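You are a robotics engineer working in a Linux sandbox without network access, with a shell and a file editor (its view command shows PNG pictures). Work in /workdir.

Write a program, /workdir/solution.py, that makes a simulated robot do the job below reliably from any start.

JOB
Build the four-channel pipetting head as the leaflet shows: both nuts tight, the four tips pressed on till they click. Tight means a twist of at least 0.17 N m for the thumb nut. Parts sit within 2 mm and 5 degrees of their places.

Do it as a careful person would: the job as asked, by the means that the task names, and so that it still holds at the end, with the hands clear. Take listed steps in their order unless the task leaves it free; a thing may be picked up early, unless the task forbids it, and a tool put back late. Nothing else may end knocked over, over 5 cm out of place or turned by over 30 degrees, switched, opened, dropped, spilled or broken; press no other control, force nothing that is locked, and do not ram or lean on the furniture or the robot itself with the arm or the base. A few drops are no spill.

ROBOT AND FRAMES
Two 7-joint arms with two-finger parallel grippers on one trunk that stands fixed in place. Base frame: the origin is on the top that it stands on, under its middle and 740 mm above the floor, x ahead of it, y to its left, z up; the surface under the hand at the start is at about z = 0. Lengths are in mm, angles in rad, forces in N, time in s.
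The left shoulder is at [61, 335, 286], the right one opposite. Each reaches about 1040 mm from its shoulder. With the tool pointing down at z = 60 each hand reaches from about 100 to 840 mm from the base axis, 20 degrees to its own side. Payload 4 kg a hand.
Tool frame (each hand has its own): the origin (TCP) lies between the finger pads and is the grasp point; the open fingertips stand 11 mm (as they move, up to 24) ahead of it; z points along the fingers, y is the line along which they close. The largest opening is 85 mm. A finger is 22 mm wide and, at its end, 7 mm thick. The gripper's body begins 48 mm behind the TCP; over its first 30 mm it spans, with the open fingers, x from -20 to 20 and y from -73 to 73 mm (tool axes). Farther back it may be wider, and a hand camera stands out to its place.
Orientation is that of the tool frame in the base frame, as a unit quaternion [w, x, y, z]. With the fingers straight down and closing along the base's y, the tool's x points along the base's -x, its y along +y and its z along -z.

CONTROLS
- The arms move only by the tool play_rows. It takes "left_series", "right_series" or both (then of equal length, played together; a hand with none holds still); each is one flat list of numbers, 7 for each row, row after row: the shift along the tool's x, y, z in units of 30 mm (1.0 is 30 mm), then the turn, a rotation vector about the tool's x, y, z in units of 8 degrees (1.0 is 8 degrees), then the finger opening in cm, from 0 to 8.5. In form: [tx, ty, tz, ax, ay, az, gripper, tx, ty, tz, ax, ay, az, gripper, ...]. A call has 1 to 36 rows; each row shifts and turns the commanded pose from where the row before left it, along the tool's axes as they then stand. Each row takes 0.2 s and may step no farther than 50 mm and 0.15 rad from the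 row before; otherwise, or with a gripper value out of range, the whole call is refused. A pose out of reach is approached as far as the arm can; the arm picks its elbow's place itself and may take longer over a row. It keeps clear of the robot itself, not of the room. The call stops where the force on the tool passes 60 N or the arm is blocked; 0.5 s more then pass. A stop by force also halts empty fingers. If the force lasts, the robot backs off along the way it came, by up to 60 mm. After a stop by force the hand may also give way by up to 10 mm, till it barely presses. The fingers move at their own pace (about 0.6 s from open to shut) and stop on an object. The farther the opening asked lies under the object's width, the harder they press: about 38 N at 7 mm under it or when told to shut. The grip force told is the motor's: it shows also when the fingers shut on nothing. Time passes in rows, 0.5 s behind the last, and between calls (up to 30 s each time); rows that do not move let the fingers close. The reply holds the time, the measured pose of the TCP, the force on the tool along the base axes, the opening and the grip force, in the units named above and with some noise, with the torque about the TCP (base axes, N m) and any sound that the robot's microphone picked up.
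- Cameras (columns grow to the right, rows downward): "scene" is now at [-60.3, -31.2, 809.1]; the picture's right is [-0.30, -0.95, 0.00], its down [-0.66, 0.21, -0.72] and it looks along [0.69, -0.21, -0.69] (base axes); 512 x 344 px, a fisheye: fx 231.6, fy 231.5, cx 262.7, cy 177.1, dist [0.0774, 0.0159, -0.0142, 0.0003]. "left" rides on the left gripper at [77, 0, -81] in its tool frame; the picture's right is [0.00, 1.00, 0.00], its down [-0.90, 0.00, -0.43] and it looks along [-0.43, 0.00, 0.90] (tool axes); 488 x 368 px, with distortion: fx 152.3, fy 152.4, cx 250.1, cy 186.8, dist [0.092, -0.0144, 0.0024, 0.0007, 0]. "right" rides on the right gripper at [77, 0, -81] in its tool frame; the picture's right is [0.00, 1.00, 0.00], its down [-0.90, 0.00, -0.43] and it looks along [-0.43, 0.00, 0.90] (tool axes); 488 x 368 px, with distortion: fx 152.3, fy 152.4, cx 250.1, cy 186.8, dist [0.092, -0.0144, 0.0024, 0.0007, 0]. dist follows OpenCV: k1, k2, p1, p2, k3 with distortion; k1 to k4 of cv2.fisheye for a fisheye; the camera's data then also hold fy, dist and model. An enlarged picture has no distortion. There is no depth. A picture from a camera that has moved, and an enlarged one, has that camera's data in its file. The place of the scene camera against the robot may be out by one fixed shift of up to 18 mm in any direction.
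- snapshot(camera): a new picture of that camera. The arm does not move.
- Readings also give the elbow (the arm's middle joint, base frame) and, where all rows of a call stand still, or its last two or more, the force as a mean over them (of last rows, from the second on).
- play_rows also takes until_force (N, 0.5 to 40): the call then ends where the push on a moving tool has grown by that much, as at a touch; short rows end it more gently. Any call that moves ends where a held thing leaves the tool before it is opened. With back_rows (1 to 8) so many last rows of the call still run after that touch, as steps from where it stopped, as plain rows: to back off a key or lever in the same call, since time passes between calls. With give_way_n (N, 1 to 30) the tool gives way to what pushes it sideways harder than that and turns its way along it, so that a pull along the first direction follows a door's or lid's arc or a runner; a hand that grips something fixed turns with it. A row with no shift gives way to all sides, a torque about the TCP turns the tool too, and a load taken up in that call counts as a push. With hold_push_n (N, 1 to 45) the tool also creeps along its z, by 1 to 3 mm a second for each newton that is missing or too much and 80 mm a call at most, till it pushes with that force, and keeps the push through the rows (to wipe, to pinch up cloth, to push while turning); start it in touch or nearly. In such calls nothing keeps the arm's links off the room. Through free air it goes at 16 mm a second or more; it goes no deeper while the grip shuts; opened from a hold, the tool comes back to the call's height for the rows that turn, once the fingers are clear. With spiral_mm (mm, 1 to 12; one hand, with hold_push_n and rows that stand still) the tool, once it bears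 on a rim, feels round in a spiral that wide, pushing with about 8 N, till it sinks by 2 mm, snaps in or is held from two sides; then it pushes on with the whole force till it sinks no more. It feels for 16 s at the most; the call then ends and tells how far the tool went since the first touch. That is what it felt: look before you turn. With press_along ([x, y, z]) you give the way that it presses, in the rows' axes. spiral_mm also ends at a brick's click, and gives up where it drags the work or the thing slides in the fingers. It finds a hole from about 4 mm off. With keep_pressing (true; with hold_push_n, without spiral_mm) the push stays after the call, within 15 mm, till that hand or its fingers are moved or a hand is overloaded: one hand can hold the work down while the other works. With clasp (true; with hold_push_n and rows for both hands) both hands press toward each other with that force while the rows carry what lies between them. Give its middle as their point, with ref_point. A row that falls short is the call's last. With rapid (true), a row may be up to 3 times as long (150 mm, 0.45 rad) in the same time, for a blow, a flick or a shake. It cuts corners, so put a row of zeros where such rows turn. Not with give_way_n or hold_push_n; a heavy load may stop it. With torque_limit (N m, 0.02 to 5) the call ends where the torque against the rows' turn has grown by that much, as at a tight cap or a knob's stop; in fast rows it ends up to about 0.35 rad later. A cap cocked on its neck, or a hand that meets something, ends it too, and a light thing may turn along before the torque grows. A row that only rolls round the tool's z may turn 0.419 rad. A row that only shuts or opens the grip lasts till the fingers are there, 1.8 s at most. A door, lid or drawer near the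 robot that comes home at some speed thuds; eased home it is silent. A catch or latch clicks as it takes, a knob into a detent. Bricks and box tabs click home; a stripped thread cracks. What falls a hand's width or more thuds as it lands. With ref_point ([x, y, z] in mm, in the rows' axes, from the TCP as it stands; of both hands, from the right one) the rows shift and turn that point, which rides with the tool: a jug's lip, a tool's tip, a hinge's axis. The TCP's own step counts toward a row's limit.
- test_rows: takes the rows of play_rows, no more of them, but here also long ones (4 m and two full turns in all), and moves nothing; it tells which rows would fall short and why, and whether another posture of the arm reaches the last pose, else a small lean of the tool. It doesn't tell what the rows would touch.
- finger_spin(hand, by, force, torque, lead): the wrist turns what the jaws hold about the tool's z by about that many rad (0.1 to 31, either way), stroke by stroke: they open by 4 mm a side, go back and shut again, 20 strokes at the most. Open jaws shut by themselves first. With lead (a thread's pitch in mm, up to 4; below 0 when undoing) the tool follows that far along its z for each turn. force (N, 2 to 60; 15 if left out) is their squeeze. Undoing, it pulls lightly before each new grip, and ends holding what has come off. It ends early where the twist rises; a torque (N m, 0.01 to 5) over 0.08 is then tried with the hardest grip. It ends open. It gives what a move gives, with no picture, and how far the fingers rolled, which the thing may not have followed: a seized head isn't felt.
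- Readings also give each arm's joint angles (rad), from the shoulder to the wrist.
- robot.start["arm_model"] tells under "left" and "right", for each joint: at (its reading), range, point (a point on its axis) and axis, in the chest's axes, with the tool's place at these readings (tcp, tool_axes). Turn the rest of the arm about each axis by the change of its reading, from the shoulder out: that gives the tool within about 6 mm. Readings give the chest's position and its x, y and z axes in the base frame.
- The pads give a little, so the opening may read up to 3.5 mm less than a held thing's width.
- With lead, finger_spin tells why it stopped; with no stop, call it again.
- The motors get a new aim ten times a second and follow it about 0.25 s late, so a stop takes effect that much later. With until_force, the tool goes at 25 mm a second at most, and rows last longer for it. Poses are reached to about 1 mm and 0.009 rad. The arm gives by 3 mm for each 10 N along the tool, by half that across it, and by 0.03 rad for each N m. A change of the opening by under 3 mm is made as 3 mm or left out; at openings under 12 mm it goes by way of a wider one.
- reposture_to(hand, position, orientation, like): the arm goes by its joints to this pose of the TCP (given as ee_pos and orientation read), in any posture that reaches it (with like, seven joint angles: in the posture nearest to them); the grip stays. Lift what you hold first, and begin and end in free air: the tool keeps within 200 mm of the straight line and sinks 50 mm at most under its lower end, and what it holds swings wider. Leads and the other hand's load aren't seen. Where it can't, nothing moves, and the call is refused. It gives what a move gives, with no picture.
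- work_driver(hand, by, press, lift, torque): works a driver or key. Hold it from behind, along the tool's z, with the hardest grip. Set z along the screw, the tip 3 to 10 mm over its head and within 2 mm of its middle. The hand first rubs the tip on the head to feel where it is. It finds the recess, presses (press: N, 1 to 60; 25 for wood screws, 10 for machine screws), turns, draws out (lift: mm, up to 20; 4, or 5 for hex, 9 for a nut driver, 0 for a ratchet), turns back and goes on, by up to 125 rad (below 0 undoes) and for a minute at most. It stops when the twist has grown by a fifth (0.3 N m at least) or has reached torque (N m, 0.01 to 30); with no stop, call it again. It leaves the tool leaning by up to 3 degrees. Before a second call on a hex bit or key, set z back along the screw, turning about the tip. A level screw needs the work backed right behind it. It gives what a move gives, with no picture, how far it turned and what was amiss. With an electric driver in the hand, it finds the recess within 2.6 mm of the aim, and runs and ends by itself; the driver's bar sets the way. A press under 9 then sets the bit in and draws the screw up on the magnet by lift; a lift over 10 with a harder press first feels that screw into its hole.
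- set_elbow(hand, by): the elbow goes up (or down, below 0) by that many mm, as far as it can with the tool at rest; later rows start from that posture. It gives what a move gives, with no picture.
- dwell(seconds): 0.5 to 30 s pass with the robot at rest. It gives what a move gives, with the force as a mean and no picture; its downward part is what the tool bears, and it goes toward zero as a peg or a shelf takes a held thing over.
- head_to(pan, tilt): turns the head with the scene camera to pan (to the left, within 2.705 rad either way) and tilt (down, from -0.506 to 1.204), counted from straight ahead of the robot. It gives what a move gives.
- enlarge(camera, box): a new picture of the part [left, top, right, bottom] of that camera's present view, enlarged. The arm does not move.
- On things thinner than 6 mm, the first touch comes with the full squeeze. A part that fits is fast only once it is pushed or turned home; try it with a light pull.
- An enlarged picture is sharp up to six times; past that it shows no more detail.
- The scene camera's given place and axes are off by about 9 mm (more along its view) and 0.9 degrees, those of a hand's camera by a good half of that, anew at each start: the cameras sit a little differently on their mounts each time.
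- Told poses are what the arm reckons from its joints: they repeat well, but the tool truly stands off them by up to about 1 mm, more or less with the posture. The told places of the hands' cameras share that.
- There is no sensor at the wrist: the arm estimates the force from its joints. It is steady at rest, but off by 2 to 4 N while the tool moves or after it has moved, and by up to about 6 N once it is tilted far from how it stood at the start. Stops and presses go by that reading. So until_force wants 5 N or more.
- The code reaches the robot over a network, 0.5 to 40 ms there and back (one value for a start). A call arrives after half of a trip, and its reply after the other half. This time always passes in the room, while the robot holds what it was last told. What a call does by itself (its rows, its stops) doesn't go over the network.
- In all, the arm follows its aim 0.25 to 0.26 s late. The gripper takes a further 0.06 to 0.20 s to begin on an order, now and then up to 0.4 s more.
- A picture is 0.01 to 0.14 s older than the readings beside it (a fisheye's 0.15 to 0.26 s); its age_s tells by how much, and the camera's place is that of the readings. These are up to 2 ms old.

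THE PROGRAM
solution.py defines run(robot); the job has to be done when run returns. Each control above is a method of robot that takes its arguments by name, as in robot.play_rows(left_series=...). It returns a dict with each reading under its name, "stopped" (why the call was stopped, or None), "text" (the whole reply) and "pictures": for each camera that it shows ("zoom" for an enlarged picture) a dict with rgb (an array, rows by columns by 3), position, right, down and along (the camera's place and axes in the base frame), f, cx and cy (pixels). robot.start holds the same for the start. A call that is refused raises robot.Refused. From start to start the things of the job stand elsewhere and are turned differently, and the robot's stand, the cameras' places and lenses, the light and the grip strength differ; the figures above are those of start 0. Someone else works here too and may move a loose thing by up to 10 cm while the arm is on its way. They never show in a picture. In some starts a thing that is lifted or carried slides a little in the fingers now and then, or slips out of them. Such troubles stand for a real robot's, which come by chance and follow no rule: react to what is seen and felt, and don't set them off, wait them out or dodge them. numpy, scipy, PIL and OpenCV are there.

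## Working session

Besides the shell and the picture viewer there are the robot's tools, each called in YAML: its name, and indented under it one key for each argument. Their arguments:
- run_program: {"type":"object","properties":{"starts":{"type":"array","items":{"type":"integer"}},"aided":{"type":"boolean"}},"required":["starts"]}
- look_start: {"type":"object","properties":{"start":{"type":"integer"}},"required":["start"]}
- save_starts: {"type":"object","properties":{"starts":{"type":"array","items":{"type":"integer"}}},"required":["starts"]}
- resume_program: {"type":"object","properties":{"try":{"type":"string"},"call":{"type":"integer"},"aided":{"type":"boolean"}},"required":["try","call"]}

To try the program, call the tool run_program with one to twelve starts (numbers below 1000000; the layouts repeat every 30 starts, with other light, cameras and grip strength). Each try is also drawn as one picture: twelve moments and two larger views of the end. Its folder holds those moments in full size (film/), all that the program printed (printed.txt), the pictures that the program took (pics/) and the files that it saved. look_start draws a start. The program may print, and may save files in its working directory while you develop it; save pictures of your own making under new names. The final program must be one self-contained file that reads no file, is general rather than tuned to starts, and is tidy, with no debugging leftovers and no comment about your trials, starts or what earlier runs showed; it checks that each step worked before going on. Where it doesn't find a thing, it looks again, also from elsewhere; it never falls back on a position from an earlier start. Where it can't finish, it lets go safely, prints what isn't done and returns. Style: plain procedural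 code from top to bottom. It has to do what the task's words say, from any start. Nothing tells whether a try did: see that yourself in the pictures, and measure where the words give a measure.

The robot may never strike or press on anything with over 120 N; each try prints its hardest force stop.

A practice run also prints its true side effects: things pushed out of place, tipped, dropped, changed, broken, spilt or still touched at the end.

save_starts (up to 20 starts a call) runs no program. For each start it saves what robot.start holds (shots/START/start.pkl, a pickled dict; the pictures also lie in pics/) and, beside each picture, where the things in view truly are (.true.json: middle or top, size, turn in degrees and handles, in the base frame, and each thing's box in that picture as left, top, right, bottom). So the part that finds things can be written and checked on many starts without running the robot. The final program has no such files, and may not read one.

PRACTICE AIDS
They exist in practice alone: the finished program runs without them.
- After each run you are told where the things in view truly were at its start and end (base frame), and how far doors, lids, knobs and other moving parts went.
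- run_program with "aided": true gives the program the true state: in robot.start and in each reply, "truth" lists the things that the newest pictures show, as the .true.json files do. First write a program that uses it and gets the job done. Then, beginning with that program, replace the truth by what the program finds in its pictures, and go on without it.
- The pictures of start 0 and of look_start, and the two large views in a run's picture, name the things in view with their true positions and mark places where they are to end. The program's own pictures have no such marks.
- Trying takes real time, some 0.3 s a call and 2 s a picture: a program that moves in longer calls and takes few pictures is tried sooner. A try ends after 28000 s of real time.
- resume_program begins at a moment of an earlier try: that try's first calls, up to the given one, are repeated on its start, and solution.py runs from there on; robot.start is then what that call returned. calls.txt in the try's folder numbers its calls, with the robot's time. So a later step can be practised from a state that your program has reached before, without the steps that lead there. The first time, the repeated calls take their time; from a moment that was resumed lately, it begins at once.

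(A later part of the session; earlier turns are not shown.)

```bash
cd /workdir && cat src/a_head.py src/b_motion.py
```

```text
"""Builds the four-channel pipetting head.

The scene camera finds the things, each hand's camera is calibrated on the head's foot, and then every part is
looked at from near by, gripped, checked in the hand, put in its place by feel and checked there.
Lengths are in mm, angles in rad, and poses are 4 x 4 matrices in the robot's base frame.
"""
from contextlib import suppress
from functools import lru_cache
from itertools import product
from types import SimpleNamespace

import cv2
import numpy as np
from scipy.spatial.transform import Rotation

HANDS = ("left", "right")
SIDE = {"left": 1, "right": -1}
UP = np.array([0.0, 0.0, 1.0])
SHOULDER = {hand: np.array([60.0, 330.0 * SIDE[hand], 286.0]) for hand in HANDS}
UPPER_ARM, FOREARM, WRIST_TO_TCP = 421.0, 314.0, 310.0

# The leaflet's steps: each kind of part, its places along the head's foot and the height at which it sits there.
CHANNELS = (-40.5, -13.5, 13.5, 40.5)
STUDS = (-78.0, 78.0)
PLACES = {"piston": CHANNELS, "guide": (0.0,), "ring": CHANNELS, "cylinder": CHANNELS, "clamp": (0.0,), "nut": STUDS,
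          "tip": CHANNELS}
SEAT = {"piston": 20.0, "guide": 62.0, "ring": 70.0, "cylinder": 79.0, "clamp": 120.0, "nut": 128.0, "tip": 128.0}
MOUTH = {"piston": 30.0, "guide": 141.5, "ring": 103.0, "cylinder": 103.0, "clamp": 142.5, "nut": 141.5, "tip": 142.5}
NAME = {"piston": "piston", "guide": "guide plate", "ring": "seal ring", "cylinder": "cylinder", "clamp": "clamp plate",
        "nut": "thumb nut", "tip": "tip"}
FALLS_BACK = {"ring": 0.55, "nut": 0.35}
FIRST_TOUCH = {"nut": 5.3, "tip": 3.7}
THREAD_PITCH, NUT_TORQUE, LAST_TORQUE = 1.0, 0.2, 0.28

# Where the pads may press on a part: its width there, the lowest and highest height, and heights to aim at.
GRIP = {"piston": (8.0, 22, 80, (66,)), "ring": (15.4, 0, 9, (4.5,)), "cylinder": (16.0, 0, 41, (30, 20)),
        "nut": (24.0, 4, 14, (9,)), "tip": (11.2, 16, 48, (34,)), "guide": (30.0, 0, 8, (4,)), "clamp": (30.0, 0, 8, (4,))}
SPARE, HOVER, MOST_LEAN = 10.0, 45.0, 0.55

# Round parts as (radius, height) outlines, from the foot outward, up and in again.
PROFILE = {
    "piston": [(0, 0), (7, 0), (7, 16), (4, 16), (4, 80.5), (2.6, 83), (0, 83)],
    "ring": [(4.3, 0.8), (5, 0), (7.6, 0), (7.6, 9), (5, 9), (4.3, 8.2)],
    "cylinder": [(0, 32), (4.3, 32), (4.3, 1), (5.3, 0), (8, 0), (8, 41), (4.4, 41), (4.4, 55.5), (3, 63.3), (0, 63.3)],
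    "nut": [(3, 0.9), (3.9, 0), (8, 0), (8, 4), (11.9, 4), (11.9, 14), (3.1, 14)],
    "tip": [(0, 16), (4.7, 16), (4.7, 0), (6.2, 0), (6.2, 16), (5.6, 16), (4.9, 42), (0.8, 84), (0, 84)],
}
PLATE_HOLES = {"guide": (5.6, 6.0), "clamp": (5.4, 3.8)}
RACK_PLACES = [(x, y) for x in (-63, -21, 21, 63) for y in (-25, 25)]
IN_RACK = {"piston": 4.0, "tip": 12.0}
ON_STAND = 14.0
TABLE_REACH = (560.0, 365.0)

# The room that things take, as rounded prisms: middle x and y, half length, half width, corner radius, foot, top.
SOLIDS = {
    "piston": [(0, 0, 0, 0, 7, 0, 16), (0, 0, 0, 0, 4, 16, 83)],
    "ring": [(0, 0, 0, 0, 7.6, 0, 9)],
    "cylinder": [(0, 0, 0, 0, 8, 0, 41), (0, 0, 0, 0, 4.4, 41, 63.3)],
    "nut": [(0, 0, 0, 0, 12, 0, 14)],
    "tip": [(0, 0, 0, 0, 6.2, 0, 16), (0, 0, 0, 0, 5.4, 16, 50), (0, 0, 0, 0, 3, 50, 84)],
    "guide": [(0, 0, 92, 15, 0, 0, 8)],
    "clamp": [(0, 0, 92, 15, 0, 0, 8)],
    "base": [(0, 0, 115, 40, 0, 0, 8), (0, 0, 92, 18, 0, 8, 30), *[(x, 0, 0, 0, 6.3, 30, 62) for x in STUDS],
             *[(x, 0, 0, 0, 4.4, 62, 141.5) for x in STUDS]],
    "rack": [(0, 0, 90, 50, 0, 0, 12), *[(x, y, 0, 0, 3.5, 12, 24) for x, y in RACK_PLACES]],
    "stand": [(-60, 0, 5, 53, 0, 0, 14), (60, 0, 5, 53, 0, 0, 14), (0, 0, 60, 10, 0, 0, 6)],
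    "leaflet": [(0, 148.5, 212, 150, 0, -120, 0)],
    "wall": [(0, 150, 700, 150, 0, 0, 900)],
    "table": [(0, 0, 1500, 1500, 0, -100, 0)],
    "robot": [(0, 0, 0, 0, 55, 0, 45), (0, 0, 0, 0, 30, 45, 330), (2, 0, 72, 22, 4, 105, 142),
              (60, 330, 0, 0, 52, 0, 345), (60, -330, 0, 0, 52, 0, 345)],
}
SUPPORTS = ("table", "base", "rack", "stand")

# Colours against the table's: ranges of log(red / green), log(blue / green) and log(brightness).
SLATE = ((-0.25, 0.1), (0.06, 0.32), (-3, 0.15))
TINT = {
    "piston": [((-0.2, 0.25), (-0.3, 0.25), (-3, 3))],
    "cylinder": [((-0.15, 0.25), (-0.35, 0.06), (-1.3, 3)), ((-0.15, 0.2), (-0.3, 0.2), (-0.1, 3))],
    "ring": [((0.35, 3), (-0.5, 0.4), (-3, 3))],
    "nut": [((-0.25, 0.6), (-3, -0.33), (-3, 3)), ((-0.25, 0.2), (-3, 0.05), (0.4, 3))],
    "tip": [((-3, -0.18), (0.25, 3), (-3, 3))],
    "guide": [((-3, -0.3), (-3, 0.05), (-3, 3))],
    "clamp": [((-0.2, 0.15), (0.0, 0.32), (-3, -0.4))],
    "base": [SLATE],
    "rack": [SLATE],
    "leaflet": [((-0.15, 0.1), (0.0, 0.2), (0.0, 3))],
    "wall": [((0.0, 0.3), (-0.4, -0.08), (-3, 0.1))],
}


class Trouble(Exception):
    """A step went wrong; the job may try it again."""


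# ---------------------------------------------------------------- geometry

def frame(position=(0, 0, 0), turn=(0, 0, 0)):
    pose = np.eye(4)
    pose[:3, :3] = Rotation.from_rotvec(turn).as_matrix()
    pose[:3, 3] = position
    return pose


def spin(angle):
    return frame(turn=(0, 0, angle))


def inverse(pose):
    back = np.eye(4)
    back[:3, :3] = pose[:3, :3].T
    back[:3, 3] = -pose[:3, 3] @ pose[:3, :3]
    return back


def apply(pose, points):
    return np.asarray(points, float) @ pose[:3, :3].T + pose[:3, 3]


def shifted(pose, by):
    moved = np.array(pose)
    moved[..., :3, 3] += by
    return moved


def turn_of(pose):
    return Rotation.from_matrix(pose[:3, :3]).as_rotvec()


def size_of(vectors):
    return np.linalg.norm(vectors, axis=-1)


def unit(vectors):
    return vectors / (size_of(vectors)[..., None] + 1e-12)


def heading(vector):
    return np.arctan2(vector[1], vector[0])


def tilt_of(pose):
    return np.arccos(np.clip(pose[..., 2, 2], -1, 1))


def blend(start, end, share):
    pose = start @ frame(turn=share * turn_of(inverse(start) @ end))
    pose[:3, 3] = start[:3, 3] + share * (end[:3, 3] - start[:3, 3])
    return pose


def height_of(kind):
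    return max(solid[6] for solid in SOLIDS[kind])


def middle_of(kind, pose):
    return apply(pose, height_of(kind) / 2 * UP)


@lru_cache(None)
def rim_of(solid, shrink=1.0):
    """Points round the foot and round the top of a solid."""
    x, y, length, width, radius, foot, top = solid
    angle = np.arange(16) * np.pi / 8
    out = np.column_stack([np.cos(angle), np.sin(angle)])
    flat = [x, y] + shrink * (out / np.abs(out).max(axis=1, keepdims=True) * [length, width] + out * radius)
    return np.vstack([np.column_stack([flat, np.full(16, z)]) for z in (foot, top)])


def lowest_point(kind, pose):
    return apply(pose, np.vstack([rim_of(solid) for solid in SOLIDS[kind]]))[:, 2].min()


def right_way_up(kind, pose):
    """Of the two poses of a ring, which is the same at both ends, the one that points up."""
    return pose @ frame(height_of(kind) * UP, (np.pi, 0, 0)) if kind == "ring" and pose[2, 2] < 0 else pose


def add_thing(job, kind, pose, seen_by=None):
    """Notes a thing. A loose one is noted with the camera that saw it, a fixed or mounted one without."""
    thing = SimpleNamespace(kind=kind, pose=right_way_up(kind, pose), seen_by=seen_by, solids=SOLIDS[kind])
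    job.things.append(thing)
    return thing


def lose(job, thing):
    """Strikes a thing off the list, and notes where to look for it first."""
    job.things = [other for other in job.things if other is not thing]
    job.lost_at = thing.pose[:3, 3]


def things_of(job, kind):
    return [thing for thing in job.things if thing.kind == kind]


def loose(job, kind):
    return [thing for thing in things_of(job, kind) if thing.seen_by]


# ---------------------------------------------------------------- the arms and the room they need

def arm_shape(hand, position, pointing):
    """With the elbow up: the way from the shoulder to the wrist, and the forearm's direction."""
    reach = position - WRIST_TO_TCP * pointing - SHOULDER[hand]
    span = size_of(reach)
    bend = np.arccos(np.clip((span ** 2 - UPPER_ARM ** 2 - FOREARM ** 2) / (2 * UPPER_ARM * FOREARM), -1, 1))
    slope = np.arccos(reach[..., 2] / span) + np.arctan2(UPPER_ARM * np.sin(bend), FOREARM + UPPER_ARM * np.cos(bend))
    return reach, unit(reach * [1, 1, 0]) * np.sin(slope)[..., None] + UP * np.cos(slope)[..., None]


def roll_of(hand, poses):
    """The last joint's angle: 0 where the camera is on the outside of the wrist's bend."""
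    forearm = arm_shape(hand, poses[..., :3, 3], poses[..., :3, 2])[1]
    return np.arctan2((forearm * poses[..., :3, 1]).sum(-1), (forearm * poses[..., :3, 0]).sum(-1))


def tool_pose(hand, position, roll, pointing=-UP):
    position, pointing = np.array(position, float), unit(np.array(pointing, float))
    aside = unit(np.cross(pointing, arm_shape(hand, position, pointing)[1]))
    pose = np.eye(4)
    pose[:3] = np.column_stack([np.cross(aside, pointing), aside, pointing, position])
    return pose @ spin(-roll)


def strain(hand, poses):
    """How near the poses lie to the arm's limits: 0 where it is at ease, 1 or more where it cannot go."""
    pointing = poses[..., :3, 2]
    reach, forearm = arm_shape(hand, poses[..., :3, 3], pointing)
    kink = np.arccos(np.clip((forearm * pointing).sum(-1), -1, 1))
    twist = np.arccos(np.clip((unit(np.cross(forearm, pointing)) * unit(np.cross(UP, reach))).sum(-1), -1, 1))
    return np.max([0 * kink, (320 - size_of(reach)) / 65, (size_of(reach) - 620) / 100, (220 - size_of(reach[..., :2])) / 120,
                   (kink - 1.7) / 0.28, (0.6 - kink) / 0.35, (twist - 1.0) / 0.9,
                   (np.abs(roll_of(hand, poses)) - 1.7) / 1.0], axis=0)


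def fingertip(opening):
    return np.interp(opening, (16, 30, 45, 85), (24.2, 23.4, 22, 11))


@lru_cache(None)
def gripper_balls(opening):
    """The gripper and the wrist as balls (x, y, z, radius) in the tool frame."""
    inner, tip = opening / 2, fingertip(opening - 10)
    finger = [(x, inner + 3.2, z, 3.2) for x in (-7.8, -2.6, 2.6, 7.8) for z in np.linspace(tip - 3.2, -10, 6)]
    finger += [(x, inner + y, tip, 0) for x in (-11, 11) for y in (0, 6.5)]
    finger += [(x, inner + 13, z, 0) for x in (-8, 8) for z in np.linspace(tip - 7, -19, 6)]
    finger += [(0, inner + 6.5, z, 6.5) for z in np.linspace(tip - 12, -19, 4)]
    finger += [(0, inner + 6, -32, 15), (0, inner + 19, -32, 15), (0, inner + 22, -52, 20), (0, 50, -70, 21),
               (0, 25, -67, 20), (0, 20, -90, 27), (63, 30, -153, 23)]
    middle = [(0, 0, -67, 20), (0, 0, -120, 43), (0, 0, -155, 45), (-40, 0, -100, 23), (82, 0, -98, 25), (55, 0, -115, 20),
              (63, 0, -153, 23), *[(0, 0, z, 55) for z in (-200, -245, -290, -325)]]
    return np.vstack([finger, np.array(finger) * [1, -1, 1, 1], middle])


def part_balls(kind, hold):
    """A held part as balls in the tool frame."""
    if kind not in PROFILE:
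        balls = np.array([(x, y, 4, 4) for x in np.linspace(-88, 88, 23) for y in (-11, 11)])
    else:
        balls = np.array([(0, 0, z, radius) for *_, radius, foot, top in SOLIDS[kind] for z in np.linspace(foot, top, 4)])
        balls[:, 2] = np.clip(balls[:, 2], balls[:, 3], height_of(kind) - balls[:, 3])
    return np.column_stack([apply(hold, balls[:, :3]), balls[:, 3]])


def arm_links(job, hand):
    """An arm as it stands, as things."""
    tool = measured(job, hand)
    joints = [SHOULDER[hand], np.array(job.reading[hand + "_elbow"]), apply(tool, -WRIST_TO_TCP * UP), tool[:3, 3]]
    links = []
    for start, end, radius in zip(joints, joints[1:], (65, 55, 80)):
        along = unit(end - start)
        pose = frame(start, unit(np.cross(UP, along)) * np.arccos(np.clip(along[2], -1, 1)))
        links.append(SimpleNamespace(kind="robot", pose=pose, seen_by=None,
                                     solids=[(0, 0, 0, 0, radius, -30, size_of(end - start) + 30)]))
    return links


def gaps(things, poses, balls, most=30.0):
    """For each solid of the things near by and each pose of the balls, the least gap between them."""
    points = (np.einsum("nij,kj->nki", poses[:, :3, :3], balls[:, :3]) + poses[:, None, :3, 3]).reshape(-1, 3)
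    radii = np.tile(balls[:, 3], len(poses))
    low, high = points.T - radii - most, points.T + radii + most
    least = [np.full(len(poses), most)]
    for thing in things:
        doubt = 25.0 if thing.kind == "wall" else 1.5 if thing.seen_by else 0.0
        corners = apply(thing.pose, np.vstack([rim_of(solid) for solid in thing.solids]))
        within = (low < corners.max(axis=0)[:, None] + doubt) & (high > corners.min(axis=0)[:, None] - doubt)
        near = np.flatnonzero(within[0] & within[1] & within[2])
        local = apply(inverse(thing.pose), points[near])
        for x, y, length, width, radius, foot, top in thing.solids if len(near) else ():
            over = np.abs(local[:, :2] - [x, y]) - [length, width]
            side = size_of(np.maximum(over, 0)) + np.minimum(over.max(axis=1), 0) - radius - doubt
            end = np.maximum(foot - local[:, 2], local[:, 2] - top)
            gap = np.full(len(points), most)
            gap[near] = np.hypot(np.maximum(side, 0), np.maximum(end, 0)) + np.minimum(np.maximum(side, end), 0) - radii[near]
            least.append(gap.reshape(len(poses), len(balls)).min(axis=1))
    return np.array(least)


def room_at(things, points, most=30.0):
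    """How far each point lies from the nearest of the things."""
    return gaps(things, shifted(np.tile(np.eye(4), (len(points), 1, 1)), points), np.zeros((1, 4)), most).min(axis=0)


# ---------------------------------------------------------------- moving the hands

def measured(job, hand):
    w, x, y, z = job.reading[hand + "_orientation"]
    return frame(job.reading[hand + "_ee_pos"], Rotation.from_quat([x, y, z, w]).as_rotvec())


def series(job, hand, path):
    rows, at = [], job.aim[hand]
    for pose in path:
        step = inverse(at) @ pose
        rows += [*(step[:3, 3] / 30), *(turn_of(step) / np.radians(8)), job.opening[hand] / 10]
        at = pose
    return {hand + "_series": [float(value) for value in rows]}


def play(job, hand, path, rest=0, **options):
    """Plays a row for each pose, then still rows. Tells why the robot stopped, or None."""
    path = list(path) + [path[-1] if len(path) else job.aim[hand]] * rest
    for first in range(0, len(path), 36):
        part = path[first:first + 36]
        job.reading = job.robot.play_rows(**series(job, hand, part), **options)
        job.aim[hand] = part[-1]
        if job.reading["stopped"] or options.keys() & {"hold_push_n", "give_way_n"}:
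            job.aim[hand] = measured(job, hand)
            return job.reading["stopped"]
    return None


def steps(start, end, step):
    """Poses along a straight way, in even steps."""
    count = int(np.ceil(max(size_of(end[:3, 3] - start[:3, 3]) / step, size_of(turn_of(inverse(start) @ end)) / 0.05, 0.1)))
    return [blend(start, end, (index + 1) / count) for index in range(count)]


def swing(hand, start, end, step=36.0, turn=0.11):
    """Poses along a straight way, gently begun and ended, on which the last joint turns evenly."""
    first, last = [np.array([*pose[:3, 3], *pose[:3, 2], roll_of(hand, pose)]) for pose in (start, end)]
    shares = np.linspace(0, 1, 13)
    marks = [tool_pose(hand, at[:3], at[6], at[3:6]) for at in first + shares[:, None] * (last - first)]
    effort = np.cumsum([0] + [max(size_of(move[:3, 3]) / step, size_of(turn_of(move)) / turn, 1e-3)
                              for move in (inverse(one) @ other for one, other in zip(marks, marks[1:]))])
    paces = np.cumsum([0.4, *[1] * int(effort[-1]), 0.6, *[0.25] * int(effort[-1] > 0.5)])
    shares = np.interp(paces / paces[-1] * effort[-1], effort, shares)
    return [tool_pose(hand, at[:3], at[6], at[3:6]) for at in first + shares[:, None] * (last - first)]


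def move(job, hand, path, rest=0):
    """Goes along a path through free air and checks that the hand has arrived."""
    stopped = play(job, hand, path, rest)
    for allowed in (3, 3, 7):
        off = inverse(path[-1]) @ measured(job, hand)
        if not stopped and size_of(off[:3, 3]) < allowed and size_of(turn_of(off)) < allowed / 100:
            job.aim[hand] = blend(path[-1], measured(job, hand), 0.4 if rest else 0.0)
            return
        stopped = stopped or play(job, hand, [], 3)
    job.aim[hand] = measured(job, hand)
    raise Trouble(f"the {hand} hand did not get to {np.round(path[-1][:3, 3])} ({stopped or 'out of reach'})")


def feel_toward(job, hand, goal, force, step=3.0):
    """Goes slowly toward the goal till it touches something. Tells how far short of it the hand has stayed."""
    if size_of(goal[:3, 3] - job.aim[hand][:3, 3]) > 0.2:
        play(job, hand, steps(job.aim[hand], goal, step), until_force=force)
    return size_of(goal[:3, 3] - measured(job, hand)[:3, 3])


def set_fingers(job, hand, opening):
    job.opening[hand] = opening
    play(job, hand, [], 3)
    return job.reading[hand + "_opening"]


def other_hand(hand):
    return HANDS[1 - HANDS.index(hand)]


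def load_of(job, hand):
    """The gripper and what it holds, as balls."""
    held = job.held and job.held.hand == hand
    return np.vstack([gripper_balls(job.opening[hand]), *([part_balls(job.held.kind, job.held.hold)] if held else [])])


def clearance(job, hand, poses):
    """The room that the hand has at each pose. It needs less from the robot, which keeps clear of itself."""
    robot = things_of(job, "robot") + arm_links(job, other_hand(hand))
    room = gaps([thing for thing in job.things if thing.kind != "robot"], np.array(poses), load_of(job, hand))
    return np.minimum(room.min(axis=0), gaps(robot, np.array(poses), load_of(job, hand)).min(axis=0) * 4 + 16)


def arch(job, hand, start, goal):
    """The lowest way that goes up, across and down with room to spare, or None. A long way also stays over
    whatever part may stand unnoticed on the table."""
    lowest = min(start[2, 3], goal[2, 3])
    if size_of((goal - start)[:2, 3]) > 110:
        lowest = max(lowest, 90 + load_of(job, hand)[:, 2:].sum(axis=1).max())
    for height in range(int(lowest), 470, 20):
        corners = [start, *[shifted(pose, max(0, height - pose[2, 3]) * UP) for pose in (start, goal)], goal]
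        across = np.array([corners[1], *swing(hand, corners[1], corners[2], 12.0, 0.07)])
        share = np.minimum(np.arange(len(across)), np.arange(len(across))[::-1])
        at_ease = strain(hand, across).max() < max(1.08, strain(hand, start) + 0.05)
        if at_ease and np.all(clearance(job, hand, across) > np.minimum(4 + 3 * share, 20)):
            upright = [clearance(job, hand, [low, *steps(low, high, 8.0)]) for low, high in (corners[:2], corners[:1:-1])]
            if all(room.min() > min(1.0, room[0] - 1.0) for room in upright):
                return [pose for one, other in zip(corners, corners[1:]) if not np.allclose(one, other, atol=1e-3)
                        for pose in swing(hand, one, other)] or [goal]
    return None


def way_out(job, hand, pose):
    """The pose a little to one side of this one from which the hand can rise most freely."""
    asides = [shifted(pose, (90 * np.cos(yaw), 90 * np.sin(yaw), 15)) for yaw in np.arange(12) * np.pi / 6]
    columns = [np.array([shifted(aside, rise * UP) for rise in range(0, 200, 20)]) for aside in asides]
    columns.sort(key=lambda column: 25 * strain(hand, column).max() - clearance(job, hand, column).min())
    return next((column[0] for column in columns[:6] if arch(job, hand, pose, column[0])), pose)


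def robot_agrees(job, hand, path):
    """Asks the robot whether its joints and its own body let the hand follow a path."""
    marks = path[::-1][::int(np.ceil(len(path) / 36))][::-1]
    try:
        return "would fall short" not in job.robot.test_rows(**series(job, hand, marks))["text"]
    except job.robot.Refused:
        return True


def route(job, hand, goal, beyond=None):
    """A free path to the goal, from which the hand can also go straight on to the pose beyond; or None.
    It leaves the parking pose by the ready pose, and tight corners sideways."""
    if goal is not job.ready[hand]:
        park(job, other_hand(hand))
    if is_parked(job, hand):
        start, lead = job.ready[hand], swing(hand, job.aim[hand], job.ready[hand])
    else:
        raise_elbow(job, hand)
        start, lead = job.aim[hand], []
    for detour in range(3):
        stops = [way_out(job, hand, start), *[job.ready[hand]] * (detour - 1), way_out(job, hand, goal)] if detour else []
        legs = [arch(job, hand, *ends) for ends in zip([start, *stops], [*stops, goal])]
        if all(legs):
            path = sum(legs, lead)
            if robot_agrees(job, hand, path + (steps(goal, beyond, 15.0) if beyond is not None else [])):
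                return path
    return None


def raise_elbow(job, hand):
    """Brings the elbow back up if it has drifted aside of the upright plane through the shoulder and the wrist."""
    tool = measured(job, hand)
    aside = unit(np.cross(UP, arm_shape(hand, tool[:3, 3], tool[:3, 2])[0]))
    if abs((job.reading[hand + "_elbow"] - SHOULDER[hand]) @ aside) > 130 and job.aim[hand] is not job.raised_at:
        job.reading = job.robot.set_elbow(hand=hand, by=200)
        job.aim[hand] = job.raised_at = measured(job, hand)


def is_parked(job, hand):
    return size_of(job.aim[hand][:3, 3] - job.parking[hand][:3, 3]) < 20


def travel(job, hand, goal, rest=3):
    path = route(job, hand, goal)
    if path is None:
        raise Trouble(f"the {hand} hand has no free way to {np.round(goal[:3, 3])}")
    move(job, hand, path, rest)


def unwind(job, hand, goal):
    """Takes an arm by its joints to a pose in free air, into the posture that has the elbow up."""
    x, y, z, w = Rotation.from_matrix(goal[:3, :3]).as_quat()
    like = [-float(heading(goal[:3, 3] - SHOULDER[hand])), 0, 0, 1.4, 0, 1.3, 0]
    job.reading = job.robot.reposture_to(hand=hand, position=goal[:3, 3].tolist(), like=like,
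                                         orientation=[float(part) for part in (w, x, y, z)])
    job.aim[hand] = measured(job, hand)


def park(job, hand):
    """Takes an arm out of the way; one that is stuck first feels its way back and up."""
    if is_parked(job, hand):
        return
    try:
        travel(job, hand, job.ready[hand], 0)
    except Trouble:
        feel_toward(job, hand, job.aim[hand] @ frame(-40 * UP), 15, 5.0)
        feel_toward(job, hand, shifted(job.aim[hand], max(0, 380 - job.aim[hand][2, 3]) * UP), 15, 5.0)
        job.aim[hand] = measured(job, hand)
        if job.aim[hand][2, 3] < 280:
            raise
        unwind(job, hand, job.ready[hand])
    unwind(job, hand, job.parking[hand])


def raise_the_arms(job):
    """Parks both arms high over the table, each toward where its hand began, since no wall stands that way."""
    bearings = {hand: heading(job.aim[hand][:3, 3] - SHOULDER[hand]) for hand in HANDS}
    crowding = max(0, bearings["right"] - bearings["left"] - 0.8) / 2
    for hand in HANDS:
        around = frame(SHOULDER[hand] * [1, 1, 0], (bearings[hand] + SIDE[hand] * crowding) * UP)
        job.parking[hand] = tool_pose(hand, apply(around, (460, 0, 810)), 0, around[:3, :3] @ (1, 0, -0.3))
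        job.ready[hand] = tool_pose(hand, apply(around, (330, 0, 380)), 0)
        move(job, hand, steps(job.aim[hand], shifted(job.aim[hand], max(1, 380 - job.aim[hand][2, 3]) * UP), 20))
        unwind(job, hand, job.ready[hand])
        move(job, hand, swing(hand, job.aim[hand], job.parking[hand]))
```

```bash
cd /workdir && cat src/c_vision.py
```

```text
# ---------------------------------------------------------------- pictures

def make_view(rgb, camera, told, f, centre):
    """A pinhole picture; told is the camera's pose as the robot reckons it, stress the extra weight of level edges."""
    light = cv2.GaussianBlur(np.log(rgb.astype(np.float32) + 12), (0, 0), 0.8)
    return SimpleNamespace(rgb=rgb, light=light, camera=camera, told=told, f=f, centre=np.array(centre, float),
                           hidden=np.zeros(rgb.shape[:2], np.uint8), maps={}, masked={}, stress=0.0)


def told_pose(picture):
    pose = np.eye(4)
    pose[:3] = np.transpose([picture[key] for key in ("right", "down", "along", "position")])
    return frame(pose[:3, 3], turn_of(pose))


def camera_pose(job, view):
    return view.told @ job.correction[view.camera]


def project(job, view, points):
    local = apply(inverse(camera_pose(job, view)), points)
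    return local[..., :2] / np.maximum(local[..., 2:], 1.0) * view.f + view.centre


def point_seen(job, view, pixel, height):
    """The point at this height that a pixel shows."""
    camera = camera_pose(job, view)
    ray = camera[:3, :3] @ [*(pixel - view.centre), view.f]
    return camera[:3, 3] + ray * (height - camera[2, 3]) / ray[2]


def pixel_size(job, view, point):
    return max(apply(inverse(camera_pose(job, view)), point)[2], 20.0) / view.f


def lens_matrix(f, fy, centre):
    return np.array([[f, 0, centre[0]], [0, fy, centre[1]], [0, 0, 1]])


def look_at(job, camera, point, width):
    """An enlarged picture, about so many mm wide around the point."""
    lens = job.lens[camera]
    eye = told_pose(lens) if camera == "scene" else measured(job, camera) @ job.mount[camera] @ job.correction[camera]
    local = np.maximum(apply(inverse(eye), point), [-np.inf, -np.inf, 20.0])
    model = cv2.fisheye if lens.get("model") == "fisheye" else cv2
    pixel = model.projectPoints(local.reshape(1, 1, 3), np.zeros(3), np.zeros(3),
                                lens_matrix(lens["f"], lens.get("fy", lens["f"]), (lens["cx"], lens["cy"])),
                                np.array(lens.get("dist", [0] * 4), float))[0].ravel()
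    size = np.array(lens["rgb"].shape[1::-1])
    half = np.clip(width / 2 * lens["f"] / size_of(local), size[0] / 14, size[1] / 2 - 1)
    pixel = np.clip(pixel, half, size - half)
    box = [float(edge) for edge in (*(pixel - half), *(pixel + half))]
    picture = job.robot.enlarge(camera=camera, box=box)["pictures"]["zoom"]
    told = told_pose(picture)
    if camera in HANDS:  # The hand moves by its own readings, so its camera is placed by them too.
        told[:3, 3] = job.reading[camera + "_ee_pos"] - told[:3, :3] @ inverse(job.mount[camera])[:3, 3]
    return make_view(picture["rgb"], camera, told, picture["f"], (picture["cx"], picture["cy"]))


def stitch(tiles):
    """Joins the scene camera's pictures into one that looks straight down on the table."""
    told = frame(tiles[0].told[:3, 3], np.pi * unit(np.array([1.0, -1.0, 0.0])))
    scale, size = 0.75, (1840, 1200)
    f, centre = told[2, 3] / scale, (np.array([690, 820]) - told[1::-1, 3]) / scale
    total, weight = np.zeros((*size[::-1], 3), np.float32), np.full(size[::-1], 1e-6, np.float32)
    for tile in tiles:
        warp = lens_matrix(f, f, centre) @ (inverse(told) @ tile.told)[:3, :3] @ np.linalg.inv(
            lens_matrix(tile.f, tile.f, tile.centre))
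        share = cv2.warpPerspective(np.outer(*map(np.bartlett, tile.rgb.shape[:2])).astype(np.float32) ** 2, warp, size)
        total += share[..., None] * cv2.warpPerspective(tile.rgb, warp, size, None, cv2.INTER_CUBIC, cv2.BORDER_REPLICATE)
        weight += share
    return make_view((total / weight[..., None]).round().astype(np.uint8), "scene", told, f, centre)


def overview(job):
    for hand in HANDS:
        park(job, hand)
    return stitch([look_at(job, "scene", (x, y, 0), 370) for x in (50, 350, 650) for y in (-560, -290, 0, 290, 560)])


def note_table_colour(job, views):
    """The table fills most of these pictures, and is lighter than most of what else they show."""
    colours = np.vstack([view.light[::4, ::4].reshape(-1, 3) for view in views])
    ranked = colours[np.argsort(colours.sum(axis=1))]
    job.table_colour[views[0].camera] = np.median(ranked[int(0.45 * len(ranked)):int(0.85 * len(ranked))], axis=0)


def hide(job, view, thing):
    """Takes a known thing out of the picture. What lies flat stays in it, since parts may stand on it, and so
    does the leaflet's lower end, since they may show against it."""
    for solid in [(0, 175, 212, 125, 0, -120, 0)] if thing.kind == "leaflet" else thing.solids:
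        points = np.linspace(*np.split(apply(thing.pose, rim_of(solid)), 2), 12).reshape(-1, 3)
        points = points[apply(inverse(camera_pose(job, view)), points)[:, 2] > 30]
        if len(points) and (thing.kind not in SUPPORTS or solid[6] > 30):
            hull = cv2.convexHull(project(job, view, points).astype(np.int32))
            cv2.fillConvexPoly(view.hidden, hull, 1)
            cv2.polylines(view.hidden, [hull], True, 1, 5)
    view.masked = {}


# ---------------------------------------------------------------- outlines
# An outline is an array of rows (point, tangent, shade). Shade 1 means that the picture is darker to the tangent's
# left, seen from above; 0 that either side may be.

def circle(centre, radius, gap, shade=0):
    count = max(4, int(2 * np.pi * radius / gap))
    angle = np.arange(count) * 2 * np.pi / count
    cos, sin, zero = np.cos(angle), np.sin(angle), np.zeros(count)
    return np.column_stack([centre + radius * np.column_stack([cos, sin, zero]), -sin, cos, zero, zero + shade])


def segment(start, end, gap, shade=0):
    start, end = np.array(start, float), np.array(end, float)
    count = max(1, int(size_of(end - start) / gap))
    points = start + (np.arange(count)[:, None] + 0.5) / count * (end - start)
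    return np.column_stack([points, np.tile([*unit(end - start), shade], (count, 1))])


def slab_outline(length, width, low, high, eye, gap, shade=0):
    """The top edges of a slab and the foot of each side that faces the eye."""
    edges = []
    for x, y in ((1, 0), (0, 1), (-1, 0), (0, -1)):
        middle = np.array([x * length, y * width, 0]) / 2
        half = np.array([-y * (length - 9), x * (width - 9), 0]) / 2
        facing = (eye - middle) @ [x, y, 0] > 0
        if facing and low is not None:
            edges.append(segment(middle - half + low * UP, middle + half + low * UP, gap, shade))
        edges.append(segment(middle - half + high * UP, middle + half + high * UP, gap, 0 if facing else shade))
    return np.vstack(edges)


@lru_cache(None)
def section_of(kind):
    """Where a round part is solid, by height and radius in tenths of a mm."""
    section = np.zeros((900, 130), np.uint8)
    cv2.fillPoly(section, [np.round(np.array(PROFILE[kind]) * 10).astype(np.int32) + [0, 10]], 1)
    section = cv2.copyMakeBorder(section, 0, 0, 2, 0, cv2.BORDER_REFLECT)
    return cv2.erode(section, np.ones((3, 3), np.uint8))[:, 2:]


def round_outline(kind, eye, gap):
    """The rims and flanks of a round part that the eye can see."""
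    profile = np.array(PROFILE[kind], float)
    edges = []
    for before, here, after in zip(np.roll(profile, 1, 0), profile, np.roll(profile, -1, 0)):
        if here[0] > 0 and unit(here - before) @ unit(after - here) < 0.9:
            edges.append(circle(here[1] * UP, here[0], gap))
        wide, rise = after - here
        if rise > 2:
            cosine = (here[0] + wide / rise * (eye[2] - here[1])) / max(np.hypot(*eye[:2]), 1e-6)
            for sign in (-1, 1) * bool(abs(cosine) < 1):
                angle = heading(eye) + sign * np.arccos(cosine)
                out = np.array([np.cos(angle), np.sin(angle), 0])
                steep = size_of(unit(eye - here[1] * UP)[:2])
                edges.append(segment(here[0] * out + here[1] * UP, after[0] * out + after[1] * UP, gap / max(steep, 0.2)))
    edges = np.vstack(edges)
    rays = edges[:, None, :3] + unit(eye - edges[:, None, :3]) * np.geomspace(0.4, 90, 36)[:, None]
    across = np.clip(np.hypot(rays[..., 0], rays[..., 1]) * 10 + 0.5, 0, 129).astype(int)
    along = np.clip(rays[..., 2] * 10 + 10.5, 0, 899).astype(int)
    return edges[~section_of(kind)[along, across].any(axis=1)]


def outline(kind, eye, gap):
    """What an eye at this place, in the thing's own frame, sees of it."""
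    if kind in PROFILE:
        return round_outline(kind, eye, gap)
    if kind in PLATE_HOLES:
        channel, stud = PLATE_HOLES[kind]
        holes = [circle([x, 0, 8], stud if x in STUDS else channel, gap) for x in CHANNELS + STUDS]
        return np.vstack([slab_outline(184, 30, 0, 8, eye, 2 * gap), *holes])
    if kind == "rack":
        return slab_outline(180, 100, 0, 12, eye, 2 * gap, 1)
    if kind == "leaflet":
        corners = [(-211, 150, 0), (-211, 0, 0), (211, 0, 0), (211, 150, 0)]
        return np.vstack([segment(start, end, 2 * gap) for start, end in zip(corners, corners[1:])])
    if kind == "wall":
        return segment((-600, 0, 0), (600, 0, 0), 3 * gap)
    holes = [circle([x, 0, 30], 7.95, gap, 1) for x in CHANNELS]
    return np.vstack([slab_outline(229.7, 79.7, 0, 6.7, eye, 2 * gap, 1), slab_outline(184, 36, None, 30, eye, 2 * gap), *holes])


def placed_outline(job, view, kind, pose, pixels=3.0):
    """The outline in the base frame, with points some pixels apart, and the unit normals in the picture."""
    eye = apply(inverse(pose), camera_pose(job, view)[:3, 3])
    edges = outline(kind, eye, max(0.5, pixels * pixel_size(job, view, pose[:3, 3])))
    cells = project(job, view, apply(pose, edges[:, :3])) // (0.8 * pixels)
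    edges = edges[np.unique(cells @ [1, 1e5], return_index=True)[1]]
    points = apply(pose, edges[:, :3])
    along = unit(project(job, view, points + 0.01 * edges[:, 3:6] @ pose[:3, :3].T) - project(job, view, points))
    return points, along[:, ::-1] * [-1, 1], edges[:, 6]


@lru_cache(None)
def body_points(kind):
    """Points at which a thing shows its own colour."""
    if kind == "wall":
        return np.array([(x, 0, 40) for x in range(-600, 601, 50)])
    if kind in PROFILE:
        return np.vstack([rim_of(solid, 0.7)[::2] for solid in SOLIDS[kind][:2]])
    return rim_of(SOLIDS[kind][0], 0.85)[16:]


# ---------------------------------------------------------------- matching outlines to pictures

def picture_map(job, view, name, blur):
    """The edges of a picture, as (cos, sin) of twice their angle, its open parts, or those with a kind's colour."""
    if name == "edges" and name not in view.maps:
        dx = cv2.Sobel(view.light, cv2.CV_32F, 1, 0, scale=1 / 8)
        dy = cv2.Sobel(view.light, cv2.CV_32F, 0, 1, scale=1 / 8)
        xx, yy, xy = (dx * dx).sum(2), (dy * dy).sum(2), (dx * dy).sum(2)
        view.maps[name] = np.dstack([xx - yy, 2 * xy]) / (xx + yy + 6 * np.median(xx + yy) + 0.012 ** 2)[..., None]
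    if name == "open":
        view.maps[name] = np.ones(view.hidden.shape, np.float32)
    if name not in view.maps:
        red, green, blue = cv2.split(view.light - job.table_colour[view.camera])
        colour = red - green, blue - green, (red + green + blue) / 3
        view.maps[name] = np.max([np.min([np.minimum(value - low, high - value) for value, (low, high) in zip(colour, ranges)],
                                         axis=0) for ranges in TINT[name]], axis=0).clip(-0.04, 0.04) / 0.08 + 0.5
    if (name, blur) not in view.masked:
        shown = view.maps[name].copy()
        shown[view.hidden > 0] = 0
        shown = cv2.GaussianBlur(shown, (0, 0), blur)
        shown[[0, -1]] = shown[:, [0, -1]] = 0
        view.masked[name, blur] = shown
    return view.masked[name, blur]


def sample(job, view, name, blur, points):
    shown = picture_map(job, view, name, blur)
    pixels = np.rint(project(job, view, points)).astype(int)
    return shown[pixels[..., 1].clip(0, shown.shape[0] - 1), pixels[..., 0].clip(0, shown.shape[1] - 1)]


def scores(job, views, kind, pose, shifts=np.zeros((1, 3)), blur=1.0):
    """How well the pictures show the thing, by its edges and its colour, from 0 to 1, for each shift of the pose."""
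    total = 0.0
    for view in views:
        points, normals, _ = placed_outline(job, view, kind, pose, 1.5 + 1.5 * blur)
        double = np.column_stack([normals[:, 0] ** 2 - normals[:, 1] ** 2, 2 * normals[:, 0] * normals[:, 1]])
        weights = 1 + view.stress * normals[:, 1:] ** 2
        edges = np.einsum("spk,pk->s", sample(job, view, "edges", blur, points + shifts[:, None]), double * weights / weights.sum())
        tint = sample(job, view, kind, blur, apply(pose, body_points(kind)) + shifts[:, None]).mean(axis=1)
        shown = np.maximum(sample(job, view, "open", blur, points[::3] + shifts[:, None]).mean(axis=1), 0.7)
        total += edges / shown * (0.3 + 0.7 * np.minimum(1.3 * tint / shown, 1))
    return total / len(views)


def search(job, views, kind, poses, reach, count=1, axes=((1, 0, 0), (0, 1, 0)), pitch=None):
    """The best few of the poses, each shifted within reach along the axes, as (score, pose)."""
    size = min(pixel_size(job, view, poses[0][:3, 3]) for view in views)
    pitch = pitch or max(size, reach / 14)
    marks = np.arange(-np.ceil(reach / pitch), np.ceil(reach / pitch) + 1) * pitch
    shifts = np.array(list(product(marks, repeat=len(axes)))) @ np.array(axes, float)
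    shifts = shifts[size_of(shifts) <= reach + pitch / 2]
    found = []
    for pose in poses:
        merit = scores(job, views, kind, pose, shifts, float(max(1, round(0.6 * pitch / size))))
        for _ in range(min(count, 3)):
            found.append((float(merit.max()), shifted(pose, shifts[merit.argmax()])))
            merit[size_of(shifts - shifts[merit.argmax()]) < 4 * pitch] = 0
    return best_first(found)[:count]


def nearest_edges(view, pixels, normals, shade, reach):
    """How far along each normal the picture's edge lies, in pixels, and how much that is to be trusted."""
    marks = np.arange(-reach - 1, reach + 1.01, 0.5)
    strip = 0
    for aside in (-1.5, 0, 1.5):
        spots = (pixels + aside * normals[:, ::-1] * [1, -1])[:, None] + marks[:, None] * normals[:, None]
        strip = strip + cv2.remap(view.light, spots.astype(np.float32), None, cv2.INTER_CUBIC, None, cv2.BORDER_REPLICATE) / 3
    change = strip[:, 2:] - strip[:, :-2]
    strength = np.where(shade[:, None] * change.sum(axis=2) < 0, 0, size_of(change))
    left, middle, right = strength[:, :-2], strength[:, 1:-1], strength[:, 2:]
    merit = np.where((middle > left) & (middle >= right), np.sqrt(middle) * np.exp(-0.85 * (marks[2:-2] / reach) ** 2), 0)
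    pick = np.arange(len(pixels)), merit.argmax(axis=1)
    offset = marks[2:-2][pick[1]] + (left - right)[pick] / np.minimum((left - 2 * middle + right)[pick], -1e-9) / 4
    inside = np.all((pixels > 3) & (pixels < np.array(view.hidden.shape[::-1]) - 4), axis=1)
    inside[inside] = view.hidden[tuple(pixels[inside].astype(int).T[::-1])] == 0
    trust = inside * (merit[pick] > 0) * (middle[pick] > 0.02) * np.minimum(middle[pick] / 0.08, 1)
    return np.where(trust > 0, offset, 0), trust


def fit(job, views, kind, pose, free, reaches=(5, 3, 2, 2), calibrate=False):
    """Fits the pose to the pictures' edges and gives (score, pose). free lists the twists (shift, turn about the
    thing's middle) allowed, each as long as it is likely to be. With calibrate, the camera's own place is fitted too."""
    free = np.array(free, float).reshape(-1, 6)
    mount = np.diag([8, 8, 8, 0.012, 0.012, 0.012]) if calibrate else np.zeros((0, 6))
    total = np.zeros(len(free) + len(mount))
    for reach in reaches:
        slopes, offsets, trusts = [], [], []
        pivot = middle_of(kind, pose) if kind in PLACES else pose[:3, 3]
        for view in views:
            points, normals, shade = placed_outline(job, view, kind, pose)
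            pixels = project(job, view, points)
            offset, trust = nearest_edges(view, pixels, normals, shade, reach)
            camera = camera_pose(job, view)
            flows = [twist[:3] + np.cross(twist[3:], points - pivot) for twist in free]
            flows += [-camera[:3, :3] @ twist[:3] - np.cross(camera[:3, :3] @ twist[3:], points - camera[:3, 3])
                      for twist in mount]
            slopes.append(((project(job, view, points + 1e-3 * np.array(flows)) - pixels) * normals).sum(axis=2).T / 1e-3)
            offsets.append(offset)
            trusts.append(trust)
        slope, offset, trust = np.vstack(slopes), np.concatenate(offsets), np.concatenate(trusts)
        change = np.zeros(len(total))
        for _ in range(8):
            weight = trust / (1 + ((offset - slope @ change) / max(0.6, reach / 4)) ** 2)
            change = np.linalg.solve(slope.T @ (slope * weight[:, None]) + 4 * np.eye(len(total)),
                                     slope.T @ (weight * offset) - 4 * total)
        total += change
        twist = change[:len(free)] @ free
        pose = frame(pivot + twist[:3], twist[3:]) @ shifted(pose, -pivot)
        if calibrate:
            twist = change[len(free):] @ mount
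            job.correction[views[0].camera] = job.correction[views[0].camera] @ frame(twist[:3], twist[3:])
    return float(scores(job, views, kind, pose)[0]), pose


def twists(shifts=(), turns=()):
    return [[*shift, 0, 0, 0] for shift in shifts] + [[0, 0, 0, *turn] for turn in turns]


SLIDE = twists([(5, 0, 0), (0, 5, 0)])
SLIDE_AND_TURN = SLIDE + twists(turns=[(0, 0, 0.1)])
SLIDE_AND_RISE = SLIDE + twists([(0, 0, 5)])
ANY_WAY = twists(5 * np.eye(3), 0.2 * np.eye(3))


def best_first(entries):
    return sorted(entries, key=lambda entry: -entry[0])


def best_of(entries):
    return max(entries, key=lambda entry: entry[0], default=(0.0, None))
```

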